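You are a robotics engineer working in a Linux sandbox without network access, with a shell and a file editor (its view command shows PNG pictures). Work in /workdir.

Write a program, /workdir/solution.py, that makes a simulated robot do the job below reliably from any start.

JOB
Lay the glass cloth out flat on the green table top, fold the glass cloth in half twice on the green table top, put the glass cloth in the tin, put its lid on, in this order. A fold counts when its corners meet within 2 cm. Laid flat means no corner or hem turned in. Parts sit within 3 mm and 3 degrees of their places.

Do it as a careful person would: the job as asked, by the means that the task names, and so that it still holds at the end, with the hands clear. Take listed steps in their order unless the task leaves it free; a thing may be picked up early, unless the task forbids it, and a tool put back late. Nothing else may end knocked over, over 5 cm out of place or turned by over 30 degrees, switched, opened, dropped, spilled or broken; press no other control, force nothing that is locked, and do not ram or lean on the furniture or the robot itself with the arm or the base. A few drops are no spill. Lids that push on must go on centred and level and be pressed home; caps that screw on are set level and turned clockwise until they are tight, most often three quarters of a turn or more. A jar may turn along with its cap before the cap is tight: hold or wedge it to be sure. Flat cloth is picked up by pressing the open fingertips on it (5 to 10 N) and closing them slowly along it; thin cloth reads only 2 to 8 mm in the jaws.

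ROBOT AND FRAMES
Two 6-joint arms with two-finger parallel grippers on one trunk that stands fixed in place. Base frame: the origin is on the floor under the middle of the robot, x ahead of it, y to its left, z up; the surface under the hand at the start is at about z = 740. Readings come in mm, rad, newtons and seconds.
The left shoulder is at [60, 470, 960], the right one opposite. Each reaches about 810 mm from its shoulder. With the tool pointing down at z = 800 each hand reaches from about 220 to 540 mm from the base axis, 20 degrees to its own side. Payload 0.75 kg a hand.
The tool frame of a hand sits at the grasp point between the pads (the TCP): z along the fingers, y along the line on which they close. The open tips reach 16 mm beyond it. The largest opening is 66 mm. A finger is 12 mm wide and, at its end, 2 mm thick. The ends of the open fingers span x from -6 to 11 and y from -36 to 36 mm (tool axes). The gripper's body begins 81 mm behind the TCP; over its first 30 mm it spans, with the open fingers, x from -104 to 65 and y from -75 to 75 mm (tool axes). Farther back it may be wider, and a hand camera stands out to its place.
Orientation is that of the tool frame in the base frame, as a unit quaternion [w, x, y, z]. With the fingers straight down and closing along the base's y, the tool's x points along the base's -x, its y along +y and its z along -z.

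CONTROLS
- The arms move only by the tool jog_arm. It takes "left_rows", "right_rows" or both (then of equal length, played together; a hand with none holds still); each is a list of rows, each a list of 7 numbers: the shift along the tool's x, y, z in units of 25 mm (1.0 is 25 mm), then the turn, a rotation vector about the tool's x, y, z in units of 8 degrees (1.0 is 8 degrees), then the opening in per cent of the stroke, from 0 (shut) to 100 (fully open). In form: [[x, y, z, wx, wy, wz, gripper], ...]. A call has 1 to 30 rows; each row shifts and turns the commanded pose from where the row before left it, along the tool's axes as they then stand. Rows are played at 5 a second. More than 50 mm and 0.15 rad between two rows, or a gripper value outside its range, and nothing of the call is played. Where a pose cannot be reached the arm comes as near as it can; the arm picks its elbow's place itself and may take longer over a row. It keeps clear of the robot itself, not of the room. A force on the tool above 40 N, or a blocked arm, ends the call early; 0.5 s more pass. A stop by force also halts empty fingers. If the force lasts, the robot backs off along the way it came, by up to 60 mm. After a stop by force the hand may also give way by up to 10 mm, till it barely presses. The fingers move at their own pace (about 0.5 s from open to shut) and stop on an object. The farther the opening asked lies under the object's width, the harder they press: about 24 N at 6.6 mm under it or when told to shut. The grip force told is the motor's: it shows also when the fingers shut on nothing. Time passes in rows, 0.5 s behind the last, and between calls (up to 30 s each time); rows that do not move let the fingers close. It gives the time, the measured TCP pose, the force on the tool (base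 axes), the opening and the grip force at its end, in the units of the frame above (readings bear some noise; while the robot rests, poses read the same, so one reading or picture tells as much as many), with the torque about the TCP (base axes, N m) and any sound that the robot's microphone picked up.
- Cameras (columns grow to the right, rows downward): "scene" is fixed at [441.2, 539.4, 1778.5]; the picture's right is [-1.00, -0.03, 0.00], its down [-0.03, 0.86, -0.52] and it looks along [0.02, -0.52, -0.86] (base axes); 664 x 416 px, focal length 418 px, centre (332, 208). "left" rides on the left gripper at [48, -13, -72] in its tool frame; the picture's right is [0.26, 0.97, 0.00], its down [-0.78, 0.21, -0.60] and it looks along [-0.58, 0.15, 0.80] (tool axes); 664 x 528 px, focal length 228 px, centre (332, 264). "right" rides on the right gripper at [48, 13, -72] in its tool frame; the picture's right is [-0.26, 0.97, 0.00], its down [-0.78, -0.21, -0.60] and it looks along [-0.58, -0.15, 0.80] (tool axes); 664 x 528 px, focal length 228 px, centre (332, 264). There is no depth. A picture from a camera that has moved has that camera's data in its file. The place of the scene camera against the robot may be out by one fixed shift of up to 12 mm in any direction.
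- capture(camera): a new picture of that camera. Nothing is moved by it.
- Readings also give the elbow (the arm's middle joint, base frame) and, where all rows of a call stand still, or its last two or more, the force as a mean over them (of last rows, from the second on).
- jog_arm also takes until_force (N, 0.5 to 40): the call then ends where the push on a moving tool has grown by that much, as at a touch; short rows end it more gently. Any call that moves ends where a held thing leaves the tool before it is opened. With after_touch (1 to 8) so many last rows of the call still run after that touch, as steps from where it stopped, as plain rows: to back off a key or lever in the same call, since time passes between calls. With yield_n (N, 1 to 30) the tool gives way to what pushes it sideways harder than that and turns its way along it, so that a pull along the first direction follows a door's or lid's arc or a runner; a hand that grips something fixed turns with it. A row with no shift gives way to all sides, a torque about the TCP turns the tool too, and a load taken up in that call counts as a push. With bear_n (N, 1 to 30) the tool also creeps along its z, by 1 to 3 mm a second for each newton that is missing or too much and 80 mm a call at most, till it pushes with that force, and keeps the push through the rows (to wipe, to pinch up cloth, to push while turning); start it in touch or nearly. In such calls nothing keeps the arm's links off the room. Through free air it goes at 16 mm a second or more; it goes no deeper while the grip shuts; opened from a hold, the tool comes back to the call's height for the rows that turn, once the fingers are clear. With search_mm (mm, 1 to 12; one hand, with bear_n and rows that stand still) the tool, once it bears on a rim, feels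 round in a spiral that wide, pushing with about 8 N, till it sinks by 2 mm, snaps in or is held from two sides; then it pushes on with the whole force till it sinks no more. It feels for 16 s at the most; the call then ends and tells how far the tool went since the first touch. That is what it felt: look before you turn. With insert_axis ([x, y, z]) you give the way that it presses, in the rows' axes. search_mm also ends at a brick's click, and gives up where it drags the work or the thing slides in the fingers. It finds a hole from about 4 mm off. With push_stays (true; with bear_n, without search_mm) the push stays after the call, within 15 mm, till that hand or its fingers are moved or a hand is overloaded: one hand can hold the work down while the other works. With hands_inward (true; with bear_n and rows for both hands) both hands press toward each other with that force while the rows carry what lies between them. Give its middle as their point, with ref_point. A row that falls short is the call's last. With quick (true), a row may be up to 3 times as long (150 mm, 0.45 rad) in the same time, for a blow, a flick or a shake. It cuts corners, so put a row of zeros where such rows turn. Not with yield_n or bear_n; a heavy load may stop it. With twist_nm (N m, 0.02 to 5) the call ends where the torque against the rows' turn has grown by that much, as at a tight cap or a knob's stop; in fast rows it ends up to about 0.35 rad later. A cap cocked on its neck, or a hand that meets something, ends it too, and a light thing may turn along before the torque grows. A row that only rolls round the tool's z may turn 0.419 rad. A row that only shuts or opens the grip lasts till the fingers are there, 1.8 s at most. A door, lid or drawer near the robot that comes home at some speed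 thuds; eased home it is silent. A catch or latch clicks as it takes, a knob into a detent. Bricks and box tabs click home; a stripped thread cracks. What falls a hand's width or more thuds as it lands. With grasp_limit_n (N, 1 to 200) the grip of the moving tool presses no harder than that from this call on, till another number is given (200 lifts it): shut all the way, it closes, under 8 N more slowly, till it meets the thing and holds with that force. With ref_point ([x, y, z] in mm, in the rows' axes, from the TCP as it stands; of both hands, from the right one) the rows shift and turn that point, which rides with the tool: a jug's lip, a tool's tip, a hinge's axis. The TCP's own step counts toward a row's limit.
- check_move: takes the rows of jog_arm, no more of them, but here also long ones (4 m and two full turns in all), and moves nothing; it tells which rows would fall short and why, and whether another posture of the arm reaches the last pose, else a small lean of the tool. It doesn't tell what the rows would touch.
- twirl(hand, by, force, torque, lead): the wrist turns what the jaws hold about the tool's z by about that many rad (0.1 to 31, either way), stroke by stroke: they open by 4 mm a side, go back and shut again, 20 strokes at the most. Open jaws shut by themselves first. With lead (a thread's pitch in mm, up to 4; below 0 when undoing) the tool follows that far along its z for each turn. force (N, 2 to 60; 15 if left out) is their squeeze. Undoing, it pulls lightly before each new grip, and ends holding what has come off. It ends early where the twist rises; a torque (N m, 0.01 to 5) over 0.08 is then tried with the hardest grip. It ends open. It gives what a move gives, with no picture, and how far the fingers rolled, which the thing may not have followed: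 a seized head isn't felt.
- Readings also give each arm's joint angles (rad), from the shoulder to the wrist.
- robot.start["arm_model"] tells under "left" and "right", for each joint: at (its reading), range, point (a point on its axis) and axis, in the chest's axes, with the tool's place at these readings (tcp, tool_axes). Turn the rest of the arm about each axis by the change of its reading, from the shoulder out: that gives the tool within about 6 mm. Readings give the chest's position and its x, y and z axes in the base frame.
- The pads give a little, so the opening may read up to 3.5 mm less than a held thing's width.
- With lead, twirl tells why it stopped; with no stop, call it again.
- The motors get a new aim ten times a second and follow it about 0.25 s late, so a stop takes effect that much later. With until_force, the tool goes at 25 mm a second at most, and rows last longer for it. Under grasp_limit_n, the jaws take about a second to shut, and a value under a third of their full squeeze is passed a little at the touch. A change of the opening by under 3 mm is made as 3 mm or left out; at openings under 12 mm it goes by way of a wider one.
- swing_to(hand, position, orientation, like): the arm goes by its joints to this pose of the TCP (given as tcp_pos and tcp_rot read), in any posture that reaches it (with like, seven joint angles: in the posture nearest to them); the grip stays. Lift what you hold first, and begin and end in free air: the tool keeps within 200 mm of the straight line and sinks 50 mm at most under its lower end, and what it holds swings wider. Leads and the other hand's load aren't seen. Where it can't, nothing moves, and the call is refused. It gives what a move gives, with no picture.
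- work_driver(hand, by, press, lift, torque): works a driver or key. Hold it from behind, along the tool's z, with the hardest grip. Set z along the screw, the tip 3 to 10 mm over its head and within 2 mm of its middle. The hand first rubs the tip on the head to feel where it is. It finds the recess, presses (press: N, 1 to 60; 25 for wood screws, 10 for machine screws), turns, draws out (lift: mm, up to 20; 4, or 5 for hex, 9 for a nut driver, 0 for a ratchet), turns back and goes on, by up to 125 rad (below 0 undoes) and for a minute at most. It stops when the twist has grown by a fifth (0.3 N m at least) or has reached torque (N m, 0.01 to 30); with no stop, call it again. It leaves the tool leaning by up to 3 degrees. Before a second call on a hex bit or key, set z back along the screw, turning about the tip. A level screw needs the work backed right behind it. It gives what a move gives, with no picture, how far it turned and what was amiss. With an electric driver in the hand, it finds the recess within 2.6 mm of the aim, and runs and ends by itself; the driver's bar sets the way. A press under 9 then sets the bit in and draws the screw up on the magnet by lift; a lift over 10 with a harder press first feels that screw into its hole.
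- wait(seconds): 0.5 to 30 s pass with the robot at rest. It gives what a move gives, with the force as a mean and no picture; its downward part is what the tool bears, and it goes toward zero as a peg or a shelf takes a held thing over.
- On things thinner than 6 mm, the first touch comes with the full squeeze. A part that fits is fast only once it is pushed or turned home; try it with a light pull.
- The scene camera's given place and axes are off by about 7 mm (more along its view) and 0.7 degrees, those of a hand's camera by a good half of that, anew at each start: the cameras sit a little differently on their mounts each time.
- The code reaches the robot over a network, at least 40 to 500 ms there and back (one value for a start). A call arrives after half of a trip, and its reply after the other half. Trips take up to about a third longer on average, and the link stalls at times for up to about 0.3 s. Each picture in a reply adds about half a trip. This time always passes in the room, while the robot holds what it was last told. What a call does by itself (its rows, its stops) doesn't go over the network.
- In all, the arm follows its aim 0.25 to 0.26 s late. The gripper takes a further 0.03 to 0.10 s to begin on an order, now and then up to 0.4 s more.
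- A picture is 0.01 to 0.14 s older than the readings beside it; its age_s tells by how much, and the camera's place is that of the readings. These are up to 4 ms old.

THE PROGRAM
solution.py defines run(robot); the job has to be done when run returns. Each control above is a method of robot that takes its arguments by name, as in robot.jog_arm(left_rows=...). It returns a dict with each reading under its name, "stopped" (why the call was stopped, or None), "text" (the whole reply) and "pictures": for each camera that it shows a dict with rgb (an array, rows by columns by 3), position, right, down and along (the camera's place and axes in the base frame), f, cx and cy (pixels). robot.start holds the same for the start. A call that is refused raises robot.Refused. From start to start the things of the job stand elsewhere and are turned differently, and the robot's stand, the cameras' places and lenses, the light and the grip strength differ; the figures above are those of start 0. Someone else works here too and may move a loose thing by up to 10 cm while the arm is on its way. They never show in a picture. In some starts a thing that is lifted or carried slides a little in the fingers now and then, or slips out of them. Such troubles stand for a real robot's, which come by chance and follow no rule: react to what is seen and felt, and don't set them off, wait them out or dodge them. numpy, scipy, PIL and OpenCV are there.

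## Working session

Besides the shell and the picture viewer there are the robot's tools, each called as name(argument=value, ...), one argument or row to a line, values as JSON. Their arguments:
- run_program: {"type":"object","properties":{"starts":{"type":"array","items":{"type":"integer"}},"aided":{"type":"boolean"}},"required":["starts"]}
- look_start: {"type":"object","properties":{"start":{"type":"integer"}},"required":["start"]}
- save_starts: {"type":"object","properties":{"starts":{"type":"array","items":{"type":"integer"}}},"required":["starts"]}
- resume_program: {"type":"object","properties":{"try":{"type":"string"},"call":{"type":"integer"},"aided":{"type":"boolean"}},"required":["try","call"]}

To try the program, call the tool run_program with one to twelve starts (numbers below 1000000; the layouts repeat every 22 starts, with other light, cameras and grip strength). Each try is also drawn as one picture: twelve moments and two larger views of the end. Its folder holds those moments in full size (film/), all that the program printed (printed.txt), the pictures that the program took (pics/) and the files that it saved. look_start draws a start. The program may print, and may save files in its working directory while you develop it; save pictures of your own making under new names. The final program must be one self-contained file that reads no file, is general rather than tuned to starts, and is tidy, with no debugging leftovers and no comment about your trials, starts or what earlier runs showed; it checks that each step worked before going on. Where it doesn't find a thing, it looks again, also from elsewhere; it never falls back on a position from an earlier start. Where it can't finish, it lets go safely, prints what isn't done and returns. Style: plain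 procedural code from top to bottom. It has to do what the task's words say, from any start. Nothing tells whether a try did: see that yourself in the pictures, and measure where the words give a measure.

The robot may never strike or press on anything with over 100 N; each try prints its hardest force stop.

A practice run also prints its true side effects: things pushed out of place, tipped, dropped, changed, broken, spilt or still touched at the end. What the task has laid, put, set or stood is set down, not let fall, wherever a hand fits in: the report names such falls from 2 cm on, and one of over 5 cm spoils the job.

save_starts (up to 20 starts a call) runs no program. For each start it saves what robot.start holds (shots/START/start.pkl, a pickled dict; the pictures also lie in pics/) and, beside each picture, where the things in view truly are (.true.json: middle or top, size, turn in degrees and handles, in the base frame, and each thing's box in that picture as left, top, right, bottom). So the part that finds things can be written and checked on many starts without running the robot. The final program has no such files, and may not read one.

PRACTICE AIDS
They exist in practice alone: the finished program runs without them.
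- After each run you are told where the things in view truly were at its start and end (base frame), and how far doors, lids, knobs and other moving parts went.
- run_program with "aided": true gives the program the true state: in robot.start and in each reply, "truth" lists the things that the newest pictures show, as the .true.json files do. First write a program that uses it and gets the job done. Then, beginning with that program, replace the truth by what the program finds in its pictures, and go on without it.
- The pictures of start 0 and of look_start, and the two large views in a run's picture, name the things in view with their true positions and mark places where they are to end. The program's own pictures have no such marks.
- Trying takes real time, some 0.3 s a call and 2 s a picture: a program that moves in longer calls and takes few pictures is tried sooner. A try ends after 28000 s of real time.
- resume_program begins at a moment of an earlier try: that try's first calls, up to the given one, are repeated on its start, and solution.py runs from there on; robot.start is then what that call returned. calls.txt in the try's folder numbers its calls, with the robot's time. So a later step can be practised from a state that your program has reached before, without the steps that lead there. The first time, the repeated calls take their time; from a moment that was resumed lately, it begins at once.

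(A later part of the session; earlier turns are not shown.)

```bash
cd /workdir; cat dev/cp.py | head -30; ls runs/054_start55/pics | head -20; python3 dev/cp.py a 2 1.0 054:55:3.0s 054:55:10.8r 054:55:13.7r 054:55:6.9l; grep -h "find scene" runs/05[04]*/log.txt runs/049*/log.txt | awk '$1<8' | awk '{print $4, $5}' | sort | uniq -c | sort -k2,2 -k3,3n | awk '{printf "%s %s x%s; ", $2,$3,$1}'
```

```text
# cp.py out cols scale run:start:time+cam[:...]  first picture of that camera at or after the time
import sys; sys.path.insert(0,'/workdir/dev')
import dl,cv2,numpy as np
ims=[]; sc=float(sys.argv[3])
for a in sys.argv[4:]:
    run,s,*ts=a.split(':'); caps=dl.load('/workdir/runs/%s_start%s'%(run,s))
    for t in ts:
        h={'l':'left','r':'right','s':'scene'}[t[-1]]
        c=[c for c in caps if c['cam']==h and c['read']['time']>=float(t[:-1])-.06][0]; im=c['pic']['rgb']
        im=cv2.resize(im[30:300,200:540],(664,528),interpolation=cv2.INTER_CUBIC) if h=='scene' else im
        im=cv2.resize(im,None,fx=sc,fy=sc,interpolation=cv2.INTER_AREA)
        cv2.putText(im,'%s %.0f%s'%(s,c['read']['time'],h[0]),(2,12),0,.45,(255,255,0),1); ims.append(im)
dl.grid(ims,int(sys.argv[2]),sys.argv[1])
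000_left.json
000_left.png
000_right.json
000_right.png
000_scene.json
000_scene.png
002_scene.json
002_scene.png
003_scene.json
003_scene.png
005_left.json
005_left.png
006_right.json
006_right.png
007_scene.json
007_scene.png
009_right.json
009_right.png
012_right.json
012_right.png
lid (0.32 x1; lid (0.33 x1; lid (0.35 x1; lid (0.40 x1; lid (0.45 x1; lid (0.47 x1; lid (0.48 x1; lid (0.49 x1; lid (0.51 x1; lid (0.52 x1; lid (0.55 x1; lid (0.57 x1; lid (0.58 x1; lid (0.59 x1; lid (0.63 x1; lid (0.64 x1; lid (0.70 x1; lid (0.72 x1; lid (0.73 x1; lid (0.77 x1; lid (0.83 x1; lid (0.88 x1; lid (0.90 x1; lid (0.91 x1; lid (0.94 x1; lid (1.08 x1; lid (1.14 x1; lid (1.17 x1; lid (1.18 x1; lid (1.26 x1; lid (1.29 x1; lid (1.30 x1; lid (1.33 x1; lid (1.35 x1; lid (1.43 x1; lid (1.44 x1; lid (1.47 x1; lid (1.51 x1; lid (1.52 x1; lid (1.82 x1; lid (1.87 x1; lid (1.92 x1; lid (1.93 x1; lid (2.89 x1; lid (2.98 x1; lid (3.7 x1; lid (3.9 x1; lid (0.67 x2; lid (1.10 x2; lid (1.21 x2; lid (1.27 x2; lid (3.4 x2; lid (0.28 x3; lid (0.44 x3; lid (0.53 x3; lid (0.60 x3; lid (0.62 x3; tin (0.84 x1; tin (1.27 x1; tin (1.50 x1; tin (1.62 x1; tin (1.69 x1; tin (1.81 x1; tin (1.86 x1; tin (1.91 x1; tin (10.5 x1; tin (2.04 x1; tin (2.16 x1; tin (2.18 x1; tin (2.29 x1; tin (2.30 x1; tin (2.38 x1; tin (2.42 x1; tin (2.43 x1; tin (2.46 x1; tin (2.48 x1; tin (2.66 x1; tin (2.71 x1; tin (2.83 x1; tin (2.88 x1; tin (3.00 x1; tin (3.1 x1; tin (3.4 x1; tin (3.7 x1; tin (3.8 x1; tin (4.9 x1; tin (5.2 x1; tin (5.4 x1; tin (6.1 x1; tin (7.7 x1; tin (8.0 x1; tin (9.1 x1; tin (9.2 x1; 
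```

View /workdir/view/a.png

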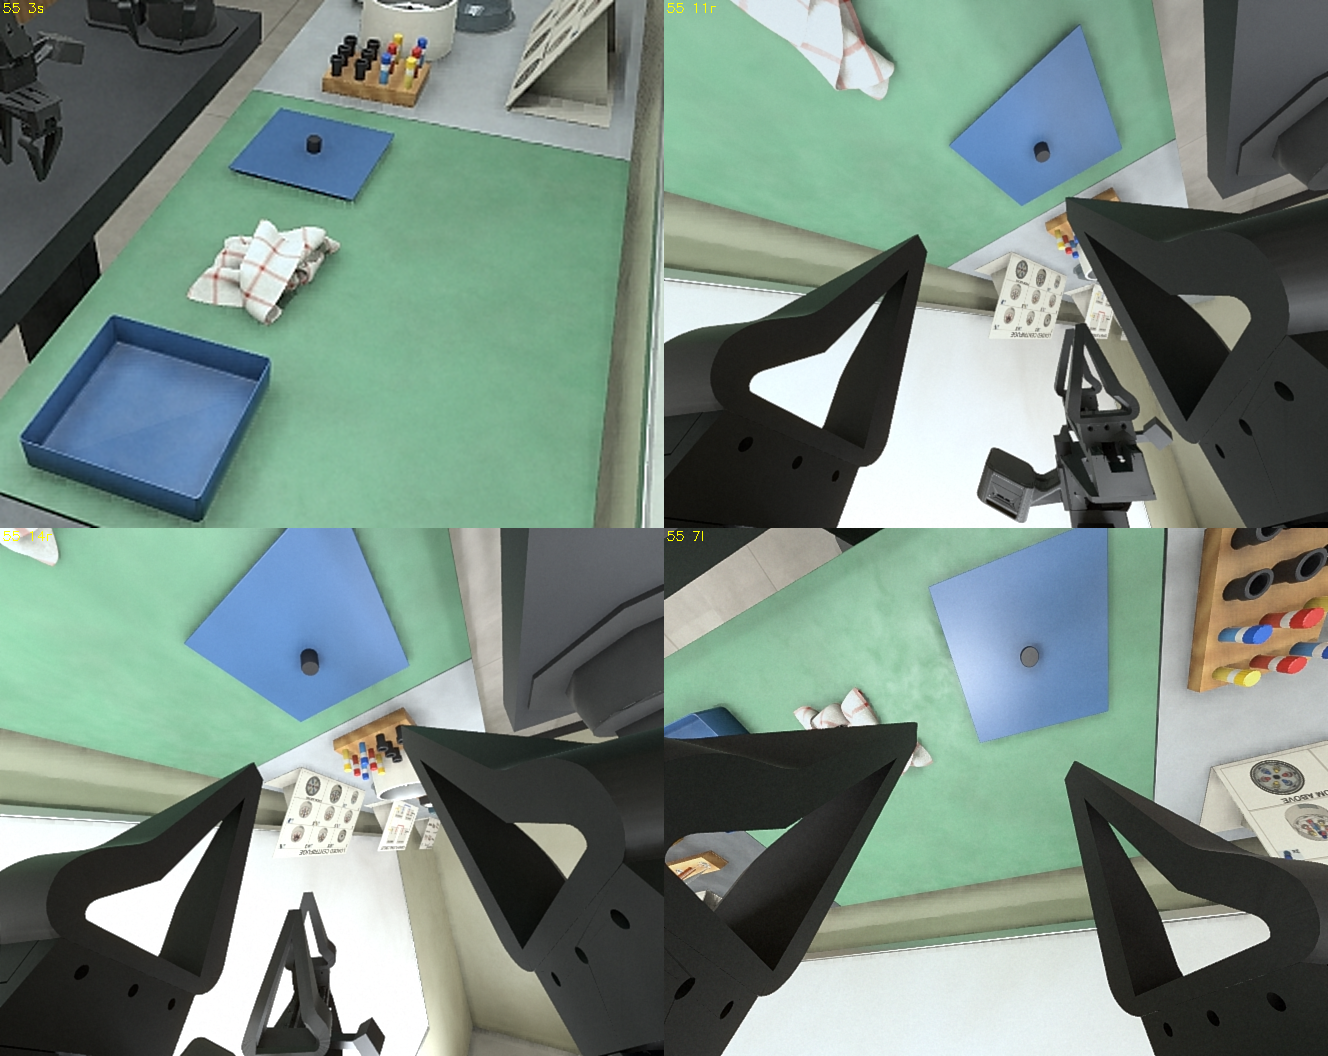

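```bash
cd /workdir; cat dev/dl.py; cat dev/build.sh; sed -n 1,200p dev/dbg.py; ls shots | wc -l; ls shots | tr '\n' ' '; grep -n "knob scene" runs/054_start55/log.txt | head
```

```text
import pickle,glob,cv2,numpy as np,json,os
from scipy.spatial.transform import Rotation as Rot
def load(run):
    caps=pickle.load(open(run+'/caps.pkl','rb'))
    fs=sorted(f for f in glob.glob(run+'/pics/*.png') if not os.path.basename(f).startswith('000_'))
    if [f.split('_')[-1][:-4] for f in fs[:len(caps)]]!=[c['cam'] for c in caps]: fs=fs[len(fs)-len(caps):]
    for c,f in zip(caps,fs):
        assert f.endswith(c['cam']+'.png'),(f,c['cam'])
        c['pic']['rgb']=cv2.imread(f)[...,::-1].copy(); c['file']=f
    return caps
def camR(p): return np.array([p['right'],p['down'],p['along']]).T
def proj(p,X):
    q=(np.atleast_2d(X)-p['position'])@camR(p); return q[:,:2]/q[:,2:]*p['f']+[p['cx'],p['cy']]
def thing(c,name):
    for t in c['truth']:
        if t['name']==name and 'centre' in t: return t
def grid(ims,cols,out):
    H=max(i.shape[0] for i in ims);W=max(i.shape[1] for i in ims)
    M=np.zeros(((len(ims)+cols-1)//cols*H,cols*W,3),np.uint8)
    for k,im in enumerate(ims): M[k//cols*H:k//cols*H+im.shape[0],k%cols*W:k%cols*W+im.shape[1]]=im
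    cv2.imwrite('/workdir/view/'+out+'.png',M[...,::-1])
def rough_cloth(rgb):
    f=cv2.GaussianBlur(rgb.astype(np.float32),(0,0),0.8)+4
    L=np.log(f); g=L[...,1]-(L[...,0]+L[...,2])/2; b=L[...,2]-L[...,0]
    gm=np.median(g[g>0.18]); v=np.median(f[...,1][g>0.18])
    return ((g<gm*.5)&(b<0.3)&(f.max(2)>0.5*v)).astype(np.uint8)
#!/bin/bash
# build.sh [final|extra.py]
cd /workdir
if [ "$1" = final ]; then cat dev/parts/p*.py | grep -v '#D$' > solution.py
else cat dev/parts/p*.py dev/dbg.py $1 > solution.py; fi
cp solution.py dev/sol.py; python3 -c "import ast;ast.parse(open('solution.py').read())"

# ---- debugging only
import pickle as _pk, time as _tm, os as _os
_D={'caps':[],'t0':_tm.time(),'truth':{},'log':None}
def _fmt(x):
    if isinstance(x,np.ndarray): return '['+' '.join(_fmt(v) for v in x)+']'
    if isinstance(x,(float,np.floating)): return '%.1f'%x if abs(x)>=3 else '%.2f'%x
    if isinstance(x,(list,tuple)): return '('+' '.join(_fmt(v) for v in x)+')'
    if isinstance(x,dict): return ' '.join('%s=%s'%(k,_fmt(v)) for k,v in x.items())
    return str(x)
def note(*a):
    if _D['log'] is None: _D['log']=open(_os.environ.get('DLOG','log.txt'),'a')
    _D['log'].write('%5.1f '%state.get('readings',{}).get('time',0)+' '.join(_fmt(x) for x in a)+'\n'); _D['log'].flush()
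def posture(R):
    h,r,t=Rotation.from_matrix(R@np.diag([-1.,1,-1])).as_euler('ZXY',degrees=True); return 'hd %.0f tl %.0f ro %.0f'%(h,-t,r)
def trace(hands):
    r=state['readings']; _D['calls']=_D.get('calls',0)+1
    for h in hands:
        p,R=pose_of(h); a=aim_of(h)[0]
        note('  .',h[0],p,'lag',p-a,posture(R),'F',np.array(r[h+'_force']),'g',r[h+'_grip_width'],'w%.0f'%(_tm.time()-_D['t0']))
def record(camera,reply):
    for t in reply.get('truth') or []:
        if 'centre' in t: _D['truth'][t['name']]=t
    _D['caps'].append(dict(cam=camera,truth=reply.get('truth'),read={k:v for k,v in state['readings'].items() if k not in('pictures','text','truth','arm_model')},pic={k:v for k,v in reply['pictures'][camera].items() if k!='rgb'},
       cal=dict(offsets={k:v.copy() for k,v in state['offsets'].items()},mount=dict(state['mount']),tin=state.get('tin'),top=state.get('top'))))
    _pk.dump(_D['caps'],open('caps.pkl','wb'))
def true_cloth(tag,fresh=False):
    if fresh: record('scene',state['robot'].capture(camera='scene'))
    c=_D['truth'].get('glass cloth')
    if c: note('TRUE',tag,'open',c['lies_open'],'top',c['top_z'],np.array(c['own_corners']).astype(int).tolist())
    return c and np.array(c['own_corners'])
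def true_thing(name):
    t=_D['truth'].get(name)
    if t: note('TRUE',name,t['centre'],t['yaw'],'tilt',t['tilt'])
def draw(tag,view,marks=(),lines=()):
    im=view['rgb'].copy(); im[~view['known']]//=2
    def px(p): return tuple(int(round(v)) for v in ((np.array(p[:2])-view['origin'])/view['cell']))
    if view.get('outline') is not None:
        for p in view['outline']: 
            u=px(p)
            if 0<=u[1]<im.shape[0] and 0<=u[0]<im.shape[1]: im[u[1],u[0]]=(255,255,0)
    for m in marks: cv2.circle(im,px(m),3,(255,0,255),1)
    for a,b in lines: cv2.line(im,px(a),px(b),(0,0,255),1)
    c=_D['truth'].get('glass cloth')
    im=cv2.resize(im,(330,330),interpolation=cv2.INTER_AREA if im.shape[0]>330 else cv2.INTER_LINEAR); k=330/view['rgb'].shape[0]
    im=np.ascontiguousarray(im.transpose(1,0,2)[::-1,::-1])
    if c:
        for i,p in enumerate(c['own_corners']):
            u=px(p); u=(int(330-u[1]*k),int(330-u[0]*k)); cv2.drawMarker(im,u,(0,0,0),cv2.MARKER_CROSS,7); cv2.putText(im,str(i),(u[0]+3,u[1]-3),0,.4,(0,0,0))
    _D['n']=_D.get('n',0)+1
    cv2.imwrite('%s%03d_%s.png'%(_os.environ.get('DPRE','d'),_D['n'],tag),im[...,::-1])
def dump_state(tag):
    d={k:v for k,v in state.items() if k not in('robot','sightings','readings','pressed')}
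    d['sightings']=[dict(s,views=[({k:v for k,v in sh.items() if k not in('rgb','smooth','green','blue','white','red')},e) for sh,e in s['views']]) for s in state['sightings']]
    _pk.dump(d,open('state_%s.pkl'%tag,'wb')); note('STATE',tag)
def start_no():
    return int(_os.getcwd().split('start')[-1].split('_')[0])
def resume(robot,path):
    state.clear(); state.update(_pk.load(open(path,'rb'))); state.update(robot=robot,readings=robot.start,adrift=set(HANDS)); state['pinched']={}
    if not state.get('sightings'): state['sightings']=[]; globals()['calibrate']=lambda:None
    state['aim']={h:read_pose(h) for h in HANDS}
    state['opening']={h:(0. if grip_width(h)<14 else min(100.,grip_width(h)/.65)) for h in HANDS}
def variant(name):
    for k in range(999):
        try: _os.makedirs('/workdir/cnt/%s_%d'%(name,k)); note('VARIANT',k); return k
        except FileExistsError: pass
def closeup(tag,hand,place,half=70):
    draw(tag,table_view([snap(hand)],np.array(place[:2],float),half,0.5))
def pairs(tag):
    c=true_cloth(tag,True); d=sorted(round(float(np.linalg.norm(c[i]-c[j]))) for i in range(4) for j in range(i))
    note('PAIRS',tag,d[:2] if d[2]>100 and d[1]<100 else d)
_D['limit']=1e9
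def out_of_time():
    if state['readings']['time']>_D['limit']: raise Unfinished('debug time limit')
def ends(tag,spots=None):
    hand=state["free"]; c=true_cloth(tag,True)
    if c is None: return
    if tag=='taken': _D['near']=list(np.argsort(distance(c[:,:2],spots[hand]['place']))[:2])
    near=_D['near']; far=[i for i in range(4) if i not in near]; tip=pose_of(hand)[0]; m=[1,SIDE[hand],1]
    ref=at(c[far,:2].mean(axis=0),TABLE) if tag not in('taken','lifted') else tip
    f=lambda p:((p-ref)*m).round().astype(int).tolist()
    note('ENDS',tag,hand[0],'top',*[f(c[i]) for i in near],'low',*[f(c[i]) for i in far],'hp %.0f lp %.0f'%(distance(*c[near]),distance(*c[far])),'max %.0f xy %.0f'%(max(distance(a,b) for a in c for b in c),max(distance(a[:2],b[:2]) for a in c for b in c)),'tip',f(tip),'ref',ref.round().astype(int).tolist(),'g',[grip_width(h) for h in (hand,OTHER[hand])])
    if tag in("up","done","back"): snap(hand)
24
0 1 10 11 12 13 14 15 16 17 18 19 2 20 21 22 23 3 4 5 6 7 8 9 3:  3.0 knob scene [398.9 -383.3 -0.08] 1.00
4:  3.0 knob scene [398.9 241.7 86.9] 0.26
6:  3.0 knob scene [402.4 -384.5 -0.01] 1.00
7:  3.0 knob scene [419.8 169.2 96.6] 0.99
```

```bash
cd /workdir; for s in 054_start46 054_start58 054_start44 049_start5; do echo "=== $s"; grep -E "TRUE TIN|TRUE FINAL| LID |nudged|lowered|TRUE tin|above" runs/$s/log.txt | awk '$1+0>380' | sed -e 's/TRUE tin lid/TL/; s/TRUE tin/TT/; s/tilt/t/; s/\.0\b//g' | cut -c1-110 | awk '{t=$1; $1=""; if(t==p) printf " |%s",$0; else printf "\n%s%s",t,$0; p=t}' | cut -c1-250 | head -24; echo; done
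```

```text
=== 054_start46

380.1 TT (410 -380 765) -90 t 0
416.2 TT (410 -380 765) -90 t 0 | TRUE TIN open 0.25 top 769 ((334 -293 747) (340 -291 747) (334 -310 767) (333 -292 745))
423.8 TL (589 346 757) 91 t 0
438.5 TL (347 2.00 757) 0.00 t 0
444.4 TT (410 -380 765) -90 t 0
447.7 TT (410 -380 765) -90 t 0 | TL (347 2.00 757) 0.00 t 0 | above tin [408.6 -377.8 89.9 -0.11] [0.17 0.26 0.35] 580
450.9 TL (347 2.00 757) 0.00 t 0
461.3 TL (342 -55 757) 0.00 t 0
463.1 TL (342 -55 757) 0.00 t 0
469.6 TT (410 -380 765) -90 t 0 | TL (342 -55 757) 0.00 t 0 | above lid [339.5 -58 89.3 -0.00] [0.16 0.30 8.8] 313
479.8 lowered [1.42 -0.98 9.6] 12.8
484.1 TT (410 -380 765) -90 t 0 | TL (415 -377 807) 0.00 t 3 | above lid [414.5 -372.8 89.9 49.6] [0.49 0.86 1.46] 590 | LID ([5.9 5 0.03] 49.7)
490.7 TT (410 -380 765) -90 t 0 | TL (415 -377 807) 0.00 t 3 | above lid [416.7 -394.3 91.9 47.9] [0.22 0.39 1.21] 312
498 TT (407 -381 765) -90 t 0 | TL (406 -382 799) 0.00 t 0 | above lid [402.9 -387.7 89.2 40.4] [0.04 0.07 0.09] 165 | nudged [416.7 -394.3 91.9] [-5.9 -5] [410.8 -399.6 801.2] 22
505.1 TT (407 -381 765) -90 t 0 | TL (406 -382 799) 0.00 t 0 | above lid [404.6 -380.2 89.5 39.8] [0.19 0.36 1.57] 580 | LID ([-4 -2.41 -0.37] 39.9)
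511.6 TT (407 -381 765) -90 t 0 | TL (406 -382 799) 0.00 t 0 | above lid [403.1 -388.3 89.2 40.7] [0.06 0.18 4.1] 399
518.7 TT (407 -381 765) -90 t 0 | TL (406 -382 799) 0.00 t 0 | above lid [403.4 -378.4 89.1 40.5] [0.04 0.07 0.10] 261 | nudged [403.1 -388.3 89.2] [4 2.41] [406.2 -386.8 800.9] 25.2
525.9 TT (407 -381 765) -90 t 0 | TL (406 -382 799) 0.00 t 0 | above lid [405 -379.9 89.6 39.9] [0.16 0.30 1.21] 583 | LID ([-3.6 -2.10 -0.34] 40)
532.7 TT (407 -381 765) -90 t 0 | TL (406 -382 799) 0.00 t 0 | above lid [404.3 -373 89.2 40.6] [0.05 0.56 6] 409
539.8 TT (413 -378 765) -90 t 0 | TL (413 -378 799) 0.00 t 0 | above lid [410.3 -363.8 89.1 40.5] [0.04 0.06 0.08] 314 | nudged [404.3 -373 89.2] [3.6 2.10] [406.7 -372.7 800.9] 25.2
547 TT (413 -378 765) -90 t 0 | TL (413 -378 799) 0.00 t 0 | above lid [411.4 -375.8 89.4 40.5] [0.21 1.22 1.54] 589 | LID ([2.75 1.94 -0.52] 40.6)
553.6 TT (413 -378 765) -90 t 0 | TL (413 -378 799) 0.00 t 0 | above lid [410.3 -368.1 89.1 40.8] [0.07 0.12 1.29] 405
561 TT (413 -378 765) -90 t 0 | TL (414 -377 799) 0.00 t 0 | above lid [411.6 -372.6 89.1 40.2] [0.04 0.08 0.11] 316 | nudged [410.3 -368.1 89.1] [-2.75 -1.94] [407.1 -370.7 800.6] 25.2

=== 054_start58

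388.4 TT (410 -480 765) -90 t 0
411.2 TT (410 -480 765) -90 t 0
458 TT (410 -480 765) -90 t 0 | TRUE TIN open 0.26 top 767 ((330 -393 760) (333 -412 757) (339 -378 745) (342 -382 755))
466.4 TL (592 253 757) 1.00 t 0
481.3 TL (345 -8 757) 0.00 t 0
487.8 TT (410 -480 765) -90 t 0
491.6 TT (410 -480 765) -90 t 0 | TL (345 -8 757) 0.00 t 0 | above tin [407.3 -477.9 0.06 -0.15] [0.16 0.30 0.45] 588
495.5 TL (345 -8 757) 0.00 t 0
502.1 TT (410 -480 765) -90 t 0 | TL (345 -9 757) 0.00 t 0 | above lid [339.3 -6.6 89.8 -5.6] [0.32 0.61 0.90] 750
514.1 lowered [1.71 -1.46 7.5] 5.1
518.7 TT (410 -480 765) -90 t 0 | TL (415 -480 803) 1.00 t 2 | above lid [415.4 -477.8 0.37 43.8] [0.29 0.69 1.45] 599 | LID ([8.2 0.10 0.30] 44)
526.3 TT (410 -480 765) -90 t 0 | TL (415 -480 803) 1.00 t 2 | above lid [414.1 -490.7 0.55 43] [0.19 0.52 0.98] 421
541.8 TT (411 -475 765) -90 t 0 | TL (411 -474 799) 0.00 t 0 | above lid [405.2 -510.4 -0.18 39.7] [0.16 0.25 0.32] 431 | nudged [414.1 -490.7 0.55] [-8.2 -0.10] [405.2 -491.8 801.5] 21.8
550.1 TT (411 -475 765) -90 t 0 | TL (411 -474 799) 0.00 t 0 | above lid [408.2 -472.2 0.12 40.2] [0.17 4.3 5.6] 583 | LID False
577.7 TL (411 -474 799) 0.00 t 0
598.4 TT (406 -475 765) -90 t 0
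602.4 TT (406 -475 765) -90 t 0 | TL (345 -12 757) 2.00 t 0 | above tin [403.1 -472.8 0.24 -0.12] [0.16 0.28 0.43] 586
606.3 TL (345 -12 757) 2.00 t 0
613.3 TT (406 -475 765) -90 t 0 | TL (345 -12 757) 2.00 t 0 | above lid [339.2 -9.3 1.95 -5.4] [0.19 0.49 0.85] 721
622.4 TRUE FINAL open 0.26 top 765 ((326 -388 760) (329 -407 757) (335 -373 745) (337 -377 755)) | TT (406 -475 765) -90 t 0 | TL (346 -67 757) 3 t 0

=== 054_start44

394.9 TT (410 -480 765) -90 t 0
436.7 TT (410 -480 765) -90 t 0
483.4 TT (410 -480 765) -90 t 0 | TRUE TIN open 0.26 top 767 ((309 -417 749) (317 -413 748) (312 -430 756) (312 -413 745))
492.9 TL (589 249 757) 178 t 0
512.5 TL (338 -9 757) 180 t 0
519.9 TT (410 -480 765) -90 t 0
524.1 TT (410 -480 765) -90 t 0 | TL (338 -9 757) 180 t 0 | above tin [415.6 -483.7 90 -0.95] [0.10 0.19 0.27] 592
528.4 TL (338 -9 757) 180 t 0
540.9 TL (401 -37 757) -180 t 0
543.4 TL (401 -37 757) -180 t 0
551.2 TT (410 -480 765) -90 t 0 | TL (402 -38 757) -180 t 0 | above lid [406.6 -37.4 0.11 -0.54] [0.20 0.30 0.51] 447
563.8 lowered [1.00 0.20 7.5] 3.1
568.8 TT (410 -480 765) -90 t 0 | TL (411 -483 805) 179 t 2 | above lid [418.5 -487.5 89.2 46.6] [0.52 0.96 1.28] 601 | LID ([2.88 -3.8 -0.79] 47.6)
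574.1 TT (410 -480 765) -90 t 0 | TL (411 -483 805) 179 t 2 | above lid [432.6 -479.8 91.5 41] [0.07 0.21 1.22] 331
590 TT (410 -480 765) -90 t 0 | TL (412 -485 807) 179 t 1 | above lid [431.5 -479.6 90.1 41] [0.13 0.23 0.35] 190 | nudged [432.6 -479.8 91.5] [-2.88 3.8] [429.3 -477.3 801.1] 22
596.2 TT (410 -480 765) -90 t 0 | TL (417 -488 800) 179 t 5 | above lid [427.3 -493.8 88.8 41.2] [0.40 0.88 2.30] 617 | LID ([11.7 -10.1 -1.16] 42.2)
600 TRUE FINAL open 0.26 top 766 ((309 -416 749) (317 -412 748) (312 -430 756) (312 -413 745)) | TT (410 -480 765) -90 t 0 | TL (417 -488 800) 179 t 5

=== 049_start5

389.6 TL (339 -4 757) 90 t 0
394.7 TT (410 -294 765) -90 t 0
397.3 TT (410 -294 765) -90 t 0 | TL (339 -4 757) 90 t 0 | above tin [407.3 -293.7 0.21 -0.41] [0.09 0.15 0.21] 573
399.9 TL (339 -4 757) 90 t 0
405.6 TT (410 -294 765) -90 t 0 | TL (341 -5 757) 90 t 0 | above lid [333.9 -7.4 89.8 0.00] [0.12 0.20 6.7] 315
414.9 lowered [2.52 -0.38 7.1] 0.92
418.8 TT (410 -294 765) -90 t 0 | TL (418 -291 803) 91 t 2 | above lid [414.4 -288.4 0.35 44.8] [0.35 0.55 0.80] 586 | LID ([7.1 5.3 0.14] 45.2)
426.9 TT (410 -294 765) -90 t 0 | TL (418 -291 803) 91 t 2 | above lid [416.1 -281 0.50 45.5] [0.41 2.10 7.4] 293
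433.9 TT (403 -296 765) -89 t 0 | TL (411 -296 799) 91 t 0 | above lid [405.6 -292.9 0.97 42] [0.07 0.14 0.22] 267 | nudged [414.4 -288.4 0.35] [-7.1 -5.3] [405.6 -294.4 800.5] 25.3
440.5 TT (403 -296 765) -89 t 0 | TL (411 -296 799) 91 t 0 | above lid [402.3 -296.7 0.74 40.3] [0.17 1.45 2.45] 579 | LID ([-5 -3 0.53] 40.7)
461.9 TL (411 -296 799) 91 t 0
480 TT (395 -300 765) -89 t 0
482.6 TT (395 -300 765) -89 t 0 | TL (350 6 757) 91 t 0 | above tin [392.3 -299.8 0.92 -0.22] [0.08 0.14 0.20] 571
485.2 TL (350 6 757) 91 t 0
490.9 TT (395 -300 765) -89 t 0 | TL (351 6 757) 91 t 0 | above lid [343.7 2.60 0.63 0.00] [0.13 0.24 6.1] 324
502.3 lowered [0.19 -0.62 4.7] -0.29
506.2 TT (395 -300 765) -89 t 0 | TL (395 -300 799) 91 t 0 | above lid [391.9 -299.9 1.27 40] [0.08 0.15 0.23] 569 | LID ([-0.44 -0.10 0.35] 40.2)
508.6 TRUE FINAL open 0.26 top 766 ((485 -195 748) (482 -196 747) (482 -198 745) (490 -212 750)) | TT (395 -300 765) -89 t 0 | TL (395 -300 799) 91 t 0
```

```bash
cd /workdir; for f in runs/054*/log.txt runs/049_start[125]/log.txt; do echo -n "$(dirname $f | cut -c6-) cost: "; grep calibrated $f | awk '{printf "%s ", $NF}'; echo -n " | misfit: "; grep -E "find (left|right)" $f | awk '{printf "%s%s%s ", substr($3,1,1),substr($4,1,1),$5}' | tr -d '(' ; echo; done
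```

```text
054_start42 cost: 0.93 1.46 1.76 2.29 2.95 3.5 4.0  | misfit: ll1.01 rl1.61 rt0.70 ll0.57 ll0.50 rt0.49 rt0.38 rt0.45 ll0.35 ll0.39 rt0.39 rl2.63 llNone llNone llNone rl17.9 rl3.1 rt0.31 rl2.79 rl1.84 rl2.35 
054_start43 cost: 1.05 1.29  | misfit: ll1.00 rl3.2 rt0.52 ll0.16 ll0.13 
054_start44 cost: 1.18 1.45 1.75 2.03 2.28 2.56 2.89  | misfit: ll1.16 rl5.1 rt0.28 ll0.29 ll0.13 rt0.28 rt0.24 rt0.22 rt0.26 ll0.09 ll0.37 rt0.24 rl0.16 rl0.33 rl0.18 
054_start45 cost: 0.99 1.53  | misfit: ll1.26 rl1.74 rt1.38 ll0.22 ll0.43 
054_start46 cost: 0.89 1.71 1.84 2.13 2.58 2.94  | misfit: ll0.66 rl3.1 rt1.45 ll0.37 ll0.07 rt0.56 rt0.24 rt0.33 ll0.07 ll2.64 rt0.29 rl1.62 rl2.28 rl1.90 
054_start47 cost: 1.37 1.78  | misfit: ll0.70 rl2.76 rt0.52 ll0.79 llNone ll0.84 llNone ll0.29 ll0.73 
054_start48 cost: 1.01 1.52 1.85  | misfit: ll0.54 rl1.52 rt0.82 rt0.25 ll1.06 llNone ll0.95 ll0.49 ll0.97 ll0.11 
054_start49 cost: 1.09 1.42  | misfit: ll1.02 rl4.7 rt0.57 ll0.36 ll0.25 
054_start55 cost: 0.93 47.4 71.4  | misfit: ll1.27 rl1.94 rt18.0 rt9.8 ll1.43 ll0.91 
054_start57 cost: 1.35 1.64  | misfit: ll0.62 rl3.4 rt0.51 ll0.66 ll0.22 ll0.45 ll0.81 
054_start58 cost: 1.32 1.83 2.20 2.60 3.1 3.5 4.0  | misfit: ll0.66 rl7.3 rt0.81 ll0.07 ll0.07 rt0.32 rt0.31 rt0.37 ll0.07 ll1.17 rt0.31 rl4.0 llNone llNone llNone rl13.8 rl4.4 rt0.33 rl4.0 
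054_start60 cost: 1.07 1.49  | misfit: ll1.44 rl2.31 rt1.26 ll0.25 ll0.35 
049_start1 cost: 1.64 2.07 2.51 2.96 3.5 3.9  | misfit: ll1.28 rl1.91 rt1.26 ll0.43 ll0.32 rt0.36 rt0.27 rt0.38 ll0.45 ll0.86 rt0.29 rl3.3 
049_start2 cost: 1.07 1.27 1.46 1.68 1.99 2.41  | misfit: ll0.50 rl2.15 rt0.34 ll0.86 ll0.13 rt1.41 rt0.23 rt0.27 ll0.17 ll2.75 rt0.28 rl1.93 rl1.68 rl1.96 
049_start5 cost: 1.53 1.79 2.05 2.32 2.61 3.1 3.3  | misfit: ll1.19 rl3.3 rt0.36 ll0.34 ll0.21 rt0.28 rt0.23 rt0.29 ll0.18 ll0.76 rt1.09 rl1.62 llNone llNone llNone rl14.2 rl0.94 rt0.22 rl1.72 
- cloth ~350 sq; tin 226x226x50 inner 220 at (410,y0-345); lid 228, knob ~24 dia, top z 774; green top 980x700 centre (570,y0)
- print little (run output is echoed); dev/m.py montage; dev/dl.py load(run)
- arm stiffness ~0.5N/mm, friction deadband +-5mm; fingertips truly 10-25 mm off reading -> servo with hand camera
- each grip-only row can last 1.8 s -> close with 1-2 rows
--
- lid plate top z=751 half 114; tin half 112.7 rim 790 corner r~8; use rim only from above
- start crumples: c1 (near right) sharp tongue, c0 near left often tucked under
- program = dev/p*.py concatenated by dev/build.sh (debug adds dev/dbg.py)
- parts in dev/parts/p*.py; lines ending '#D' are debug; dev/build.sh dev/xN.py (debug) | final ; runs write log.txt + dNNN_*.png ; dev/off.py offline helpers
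--
```

```bash
cd /workdir; python3 dev/lay.py 054 | cut -c1-230; python3 dev/reg.py 054 | cut -c1-200; for s in 42 43 44 45 46 47 48 49 57 58 60; do echo "=== $s: $(grep -E 'ROUND|JUDGE|EAR|EMPTY|SLIPPED|TURN|LOST|OFFSET|REBITE' runs/054_start$s/log.txt | awk '{t=int($1); if($2=="ROUND") printf " %d:R%s/%s",t,$3,$6; else if($2=="JUDGE") printf " J%s%s",substr($4,1,1),int($5); else if($2=="OFFSET") printf " O(%s,%s,%s)",$3,$4,$5; else if($2=="TINOFFSET") printf " TO%s,%s",$3,$4; else printf " %s",$2}')"; done
```

```text
42 
    done -3,-4 1,-5 lp3 m17 | bef -3,-4 1,-5 lp3 m17 | take -7,-3 0,-5 lp3 m18 | TIN -12,0 -4,-4 lp4 m20
43 
    done -7,0 1,3 lp18 m20
44 
    done 1,-5 4,-9 lp5 m11 | bef 0,-4 3,-9 lp6 m11 | take -5,-2 3,-10 lp5 m13 | take -11,-1 3,-10 lp5 m18 | TIN -15,-1 2,-6 lp6 m20
45 
    done -7,0 -4,1 lp29 m29
46 
    done -7,-2 2,-3 lp2 m19 | bef -8,-2 1,-5 lp2 m21 | take -9,-3 1,-5 lp2 m20 | TIN -17,0 1,-6 lp2 m28
47 
    done -34,14 8,23 lp40 m47
48 
    done -20,1 -14,-6 lp9 m27
49 
    done -44,-9 -23,-9 lp8 m46
55 
57 
    done -24,10 18,9 lp1 m46
58 
    done -29,5 -10,8 lp9 m33 | bef -29,7 -10,9 lp10 m33 | take -29,8 -9,9 lp10 m33 | TIN -32,7 -13,10 lp11 m36
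60 
054_start42  l O   4 T   2 tipl 383.0 drag 221.3 922.1 | 923.0 ref 428 est 429.6 tot 353.8 moved   0 zl 18  A  50.6  F 208.8
054_start43  l O   2 T  -4 tipl 363.0 drag 220.0 922.9 | 924.7 ref 416 est 416.4 tot 353.4 moved   4 zl 18  A  59.4  F 197.7
054_start44  l O   4 T   0 tipl 383.0 drag 222.9 922.0 | 923.6 ref 428 est 429.7 tot 353.0 moved   0 zl 17  A  50.7  F 208.0
054_start45  l O  -5 T  -8 tipl 377.0 drag 217.5 915.3 | 918.8 ref 426 est 424.1 tot 351.5 moved   1 zl 16  A  43.1  F 205.3
054_start46  l O   2 T  -4 tipl 383.0 drag 218.0 913.0 | 917.0 ref 426 est 429.2 tot 348.1 moved   1 zl 17  A  49.2  F 211.9
054_start47  l O   7 T -33 tipl 368.0 drag 218.2 916.0 | 924.1 ref 408 est 417.9 tot 343.2 moved   1 zl 17  A  57.9  F 207.0
054_start48  l O -14 T -17 tipl 379.0 drag 217.3 912.5 | 922.5 ref 426 est 425.4 tot 347.2 moved   1 zl 17  A  33.4  F 209.3
054_start49  r O -26 T -46 tipl 351.0 drag 221.3 923.1 | 924.0 ref 410 est 407.3 tot 354.9 moved   0 zl 18  A  30.3  F 185.9
054_start57  l O  18 T -26 tipl 372.0 drag 220.6 910.4 | 919.5 ref 420 est 420.9 tot 341.6 moved   0 zl 18  A  66.9  F 205.9
054_start58  l O  -6 T -30 tipl 403.0 drag 217.5 912.2 | 917.1 ref 440 est 442.5 tot 336.6 moved   2 zl 16  A  35.5  F 236.7
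=== 42:  33:R0/0.23 72:R0/0.30 126:R0/1.02 174:R0/1.05 226:R1/0.53 JT6 251:R1/0.53 JT6 REBITE 336:R2/0.27 JT17 O(3.4,2.89,8.1) 359:R2/0.27 JT17 O(3.6,1.98,8.1) TO[8.7,0.83]
=== 43:  33:R0/0.31 73:R0/0.55 TURN 93:R0/0.49 151:R0/0.99 204:R0/1.06 EAR EAR 236:R0/1.05 293:R1/0.53 JT20 318:R1/0.52 JT20 400:R2/0.27 JT20 O(8.8,9.3,15.6) REBITE REBITE 471:R1/0.23 REBITE 547:R0/0.76 598:R0/1.05
=== 44:  38:R0/0.25 82:R0/0.31 140:R0/1.05 196:R0/1.06 248:R1/0.54 JT10 276:R1/0.54 JT10 363:R2/0.28 JT11 O(5.0,7.8,6.1) 388:R2/0.28 JT11 O(7.8,6.5,6.1) 430:R2/0.27 JT13 O(11.3,6.0,6.1) LOST TO[13.7,1.21]
=== 45:  27:R0/0.23 57:R0/0.31 LOST EMPTY LOST 123:R0/1.04 160:R1/0.53 JF23 202:R0/1.02 246:R0/1.04 280:R1/0.53 JT27 299:R1/0.53 JT27 361:R2/0.27 JT29 O(12.8,14.2,15.1) EMPTY LOST 404:R0/0.27 451:R0/0.28 LOST LOST LOST 492:R0/0.49 525:R0/0.49 551:R0/0.51 591:R0/0.61
=== 46:  29:R0/0.31 61:R0/0.45 117:R0/0.83 TURN 136:R0/0.61 LOST 185:R0/0.91 230:R0/1.04 LOST 271:R1/0.53 JT20 291:R1/0.52 JT23 355:R2/0.27 JT19 O(6.7,-0.81,6.1) 375:R2/0.27 JT21 O(6.8,-1.50,6.1) TO[12.1,-0.04]
=== 47:  LOST LOST 55:R0/0.25 82:R0/0.35 128:R0/1.03 EAR 147:R0/1.02 191:R0/1.05 EAR 209:R0/1.05 254:R1/0.53 JT23 274:R1/0.51 JT22 330:R1/0.52 JF24 374:R0/1.03 EAR 388:R0/1.02 427:R0/0.91 471:R0/1.07 514:R1/0.54 JT40 534:R1/0.50 JT41 REBITE REBITE 598:R2/0.29
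=== 48:  LOST LOST 55:R0/0.28 88:R0/0.41 119:R0/0.60 165:R0/0.94 SLIPPED 214:R0/0.30 265:R0/0.85 EMPTY 323:R0/1.04 EAR 337:R0/1.03 382:R0/1.04 EAR 396:R0/1.03 439:R0/1.05 EAR 454:R0/1.04 518:R1/0.53 JT16 541:R1/0.51 JT16 REBITE 608:R2/0.27
=== 49:  29:R0/0.25 58:R0/0.39 100:R0/0.99 EMPTY 164:R0/1.03 210:R0/1.04 249:R1/0.54 JT11 272:R1/0.53 JT12 REBITE REBITE 330:R1/0.52 JT8 REBITE REBITE 379:R1/0.52 JT8 REBITE REBITE 430:R1/0.52 JT8 496:R2/0.23 JT46 O(inf,inf,2.91) LOST EMPTY LOST 566:R1/0.46 REBITE LOST 631:R0/0.27
=== 57:  38:R0/0.21 68:R0/0.27 110:R0/1.03 EAR 130:R0/1.03 EMPTY LOST 177:R0/1.03 EAR EAR 207:R0/1.03 EMPTY 263:R1/0.53 JT17 283:R1/0.50 JT17 339:R2/0.28 JF46 384:R1/0.49 EMPTY 450:R0/0.45 LOST 479:R0/0.50 516:R0/0.97 557:R0/1.03 EAR EAR 583:R0/1.02
=== 58:  31:R0/0.22 64:R0/0.25 104:R0/0.27 LOST EMPTY EMPTY 196:R0/0.92 245:R0/1.04 286:R1/0.53 JT15 309:R1/0.50 JT14 383:R2/0.28 JT33 O(14.3,6.7,4.7) 405:R2/0.27 JT33 O(20.8,1.48,4.7) TO[18.2,2.41] LOST LOST LOST
=== 60:  30:R0/0.26 57:R0/0.39 86:R0/0.43 142:R0/1.00 190:R0/1.04 EAR 205:R0/1.04 LOST LOST EMPTY 267:R0/0.91 309:R0/1.05 352:R0/1.04 TURN 372:R0/0.54 411:R0/0.87 454:R0/0.94 496:R0/0.81 EMPTY 556:R0/1.03 LOST 593:R1/0.53
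```

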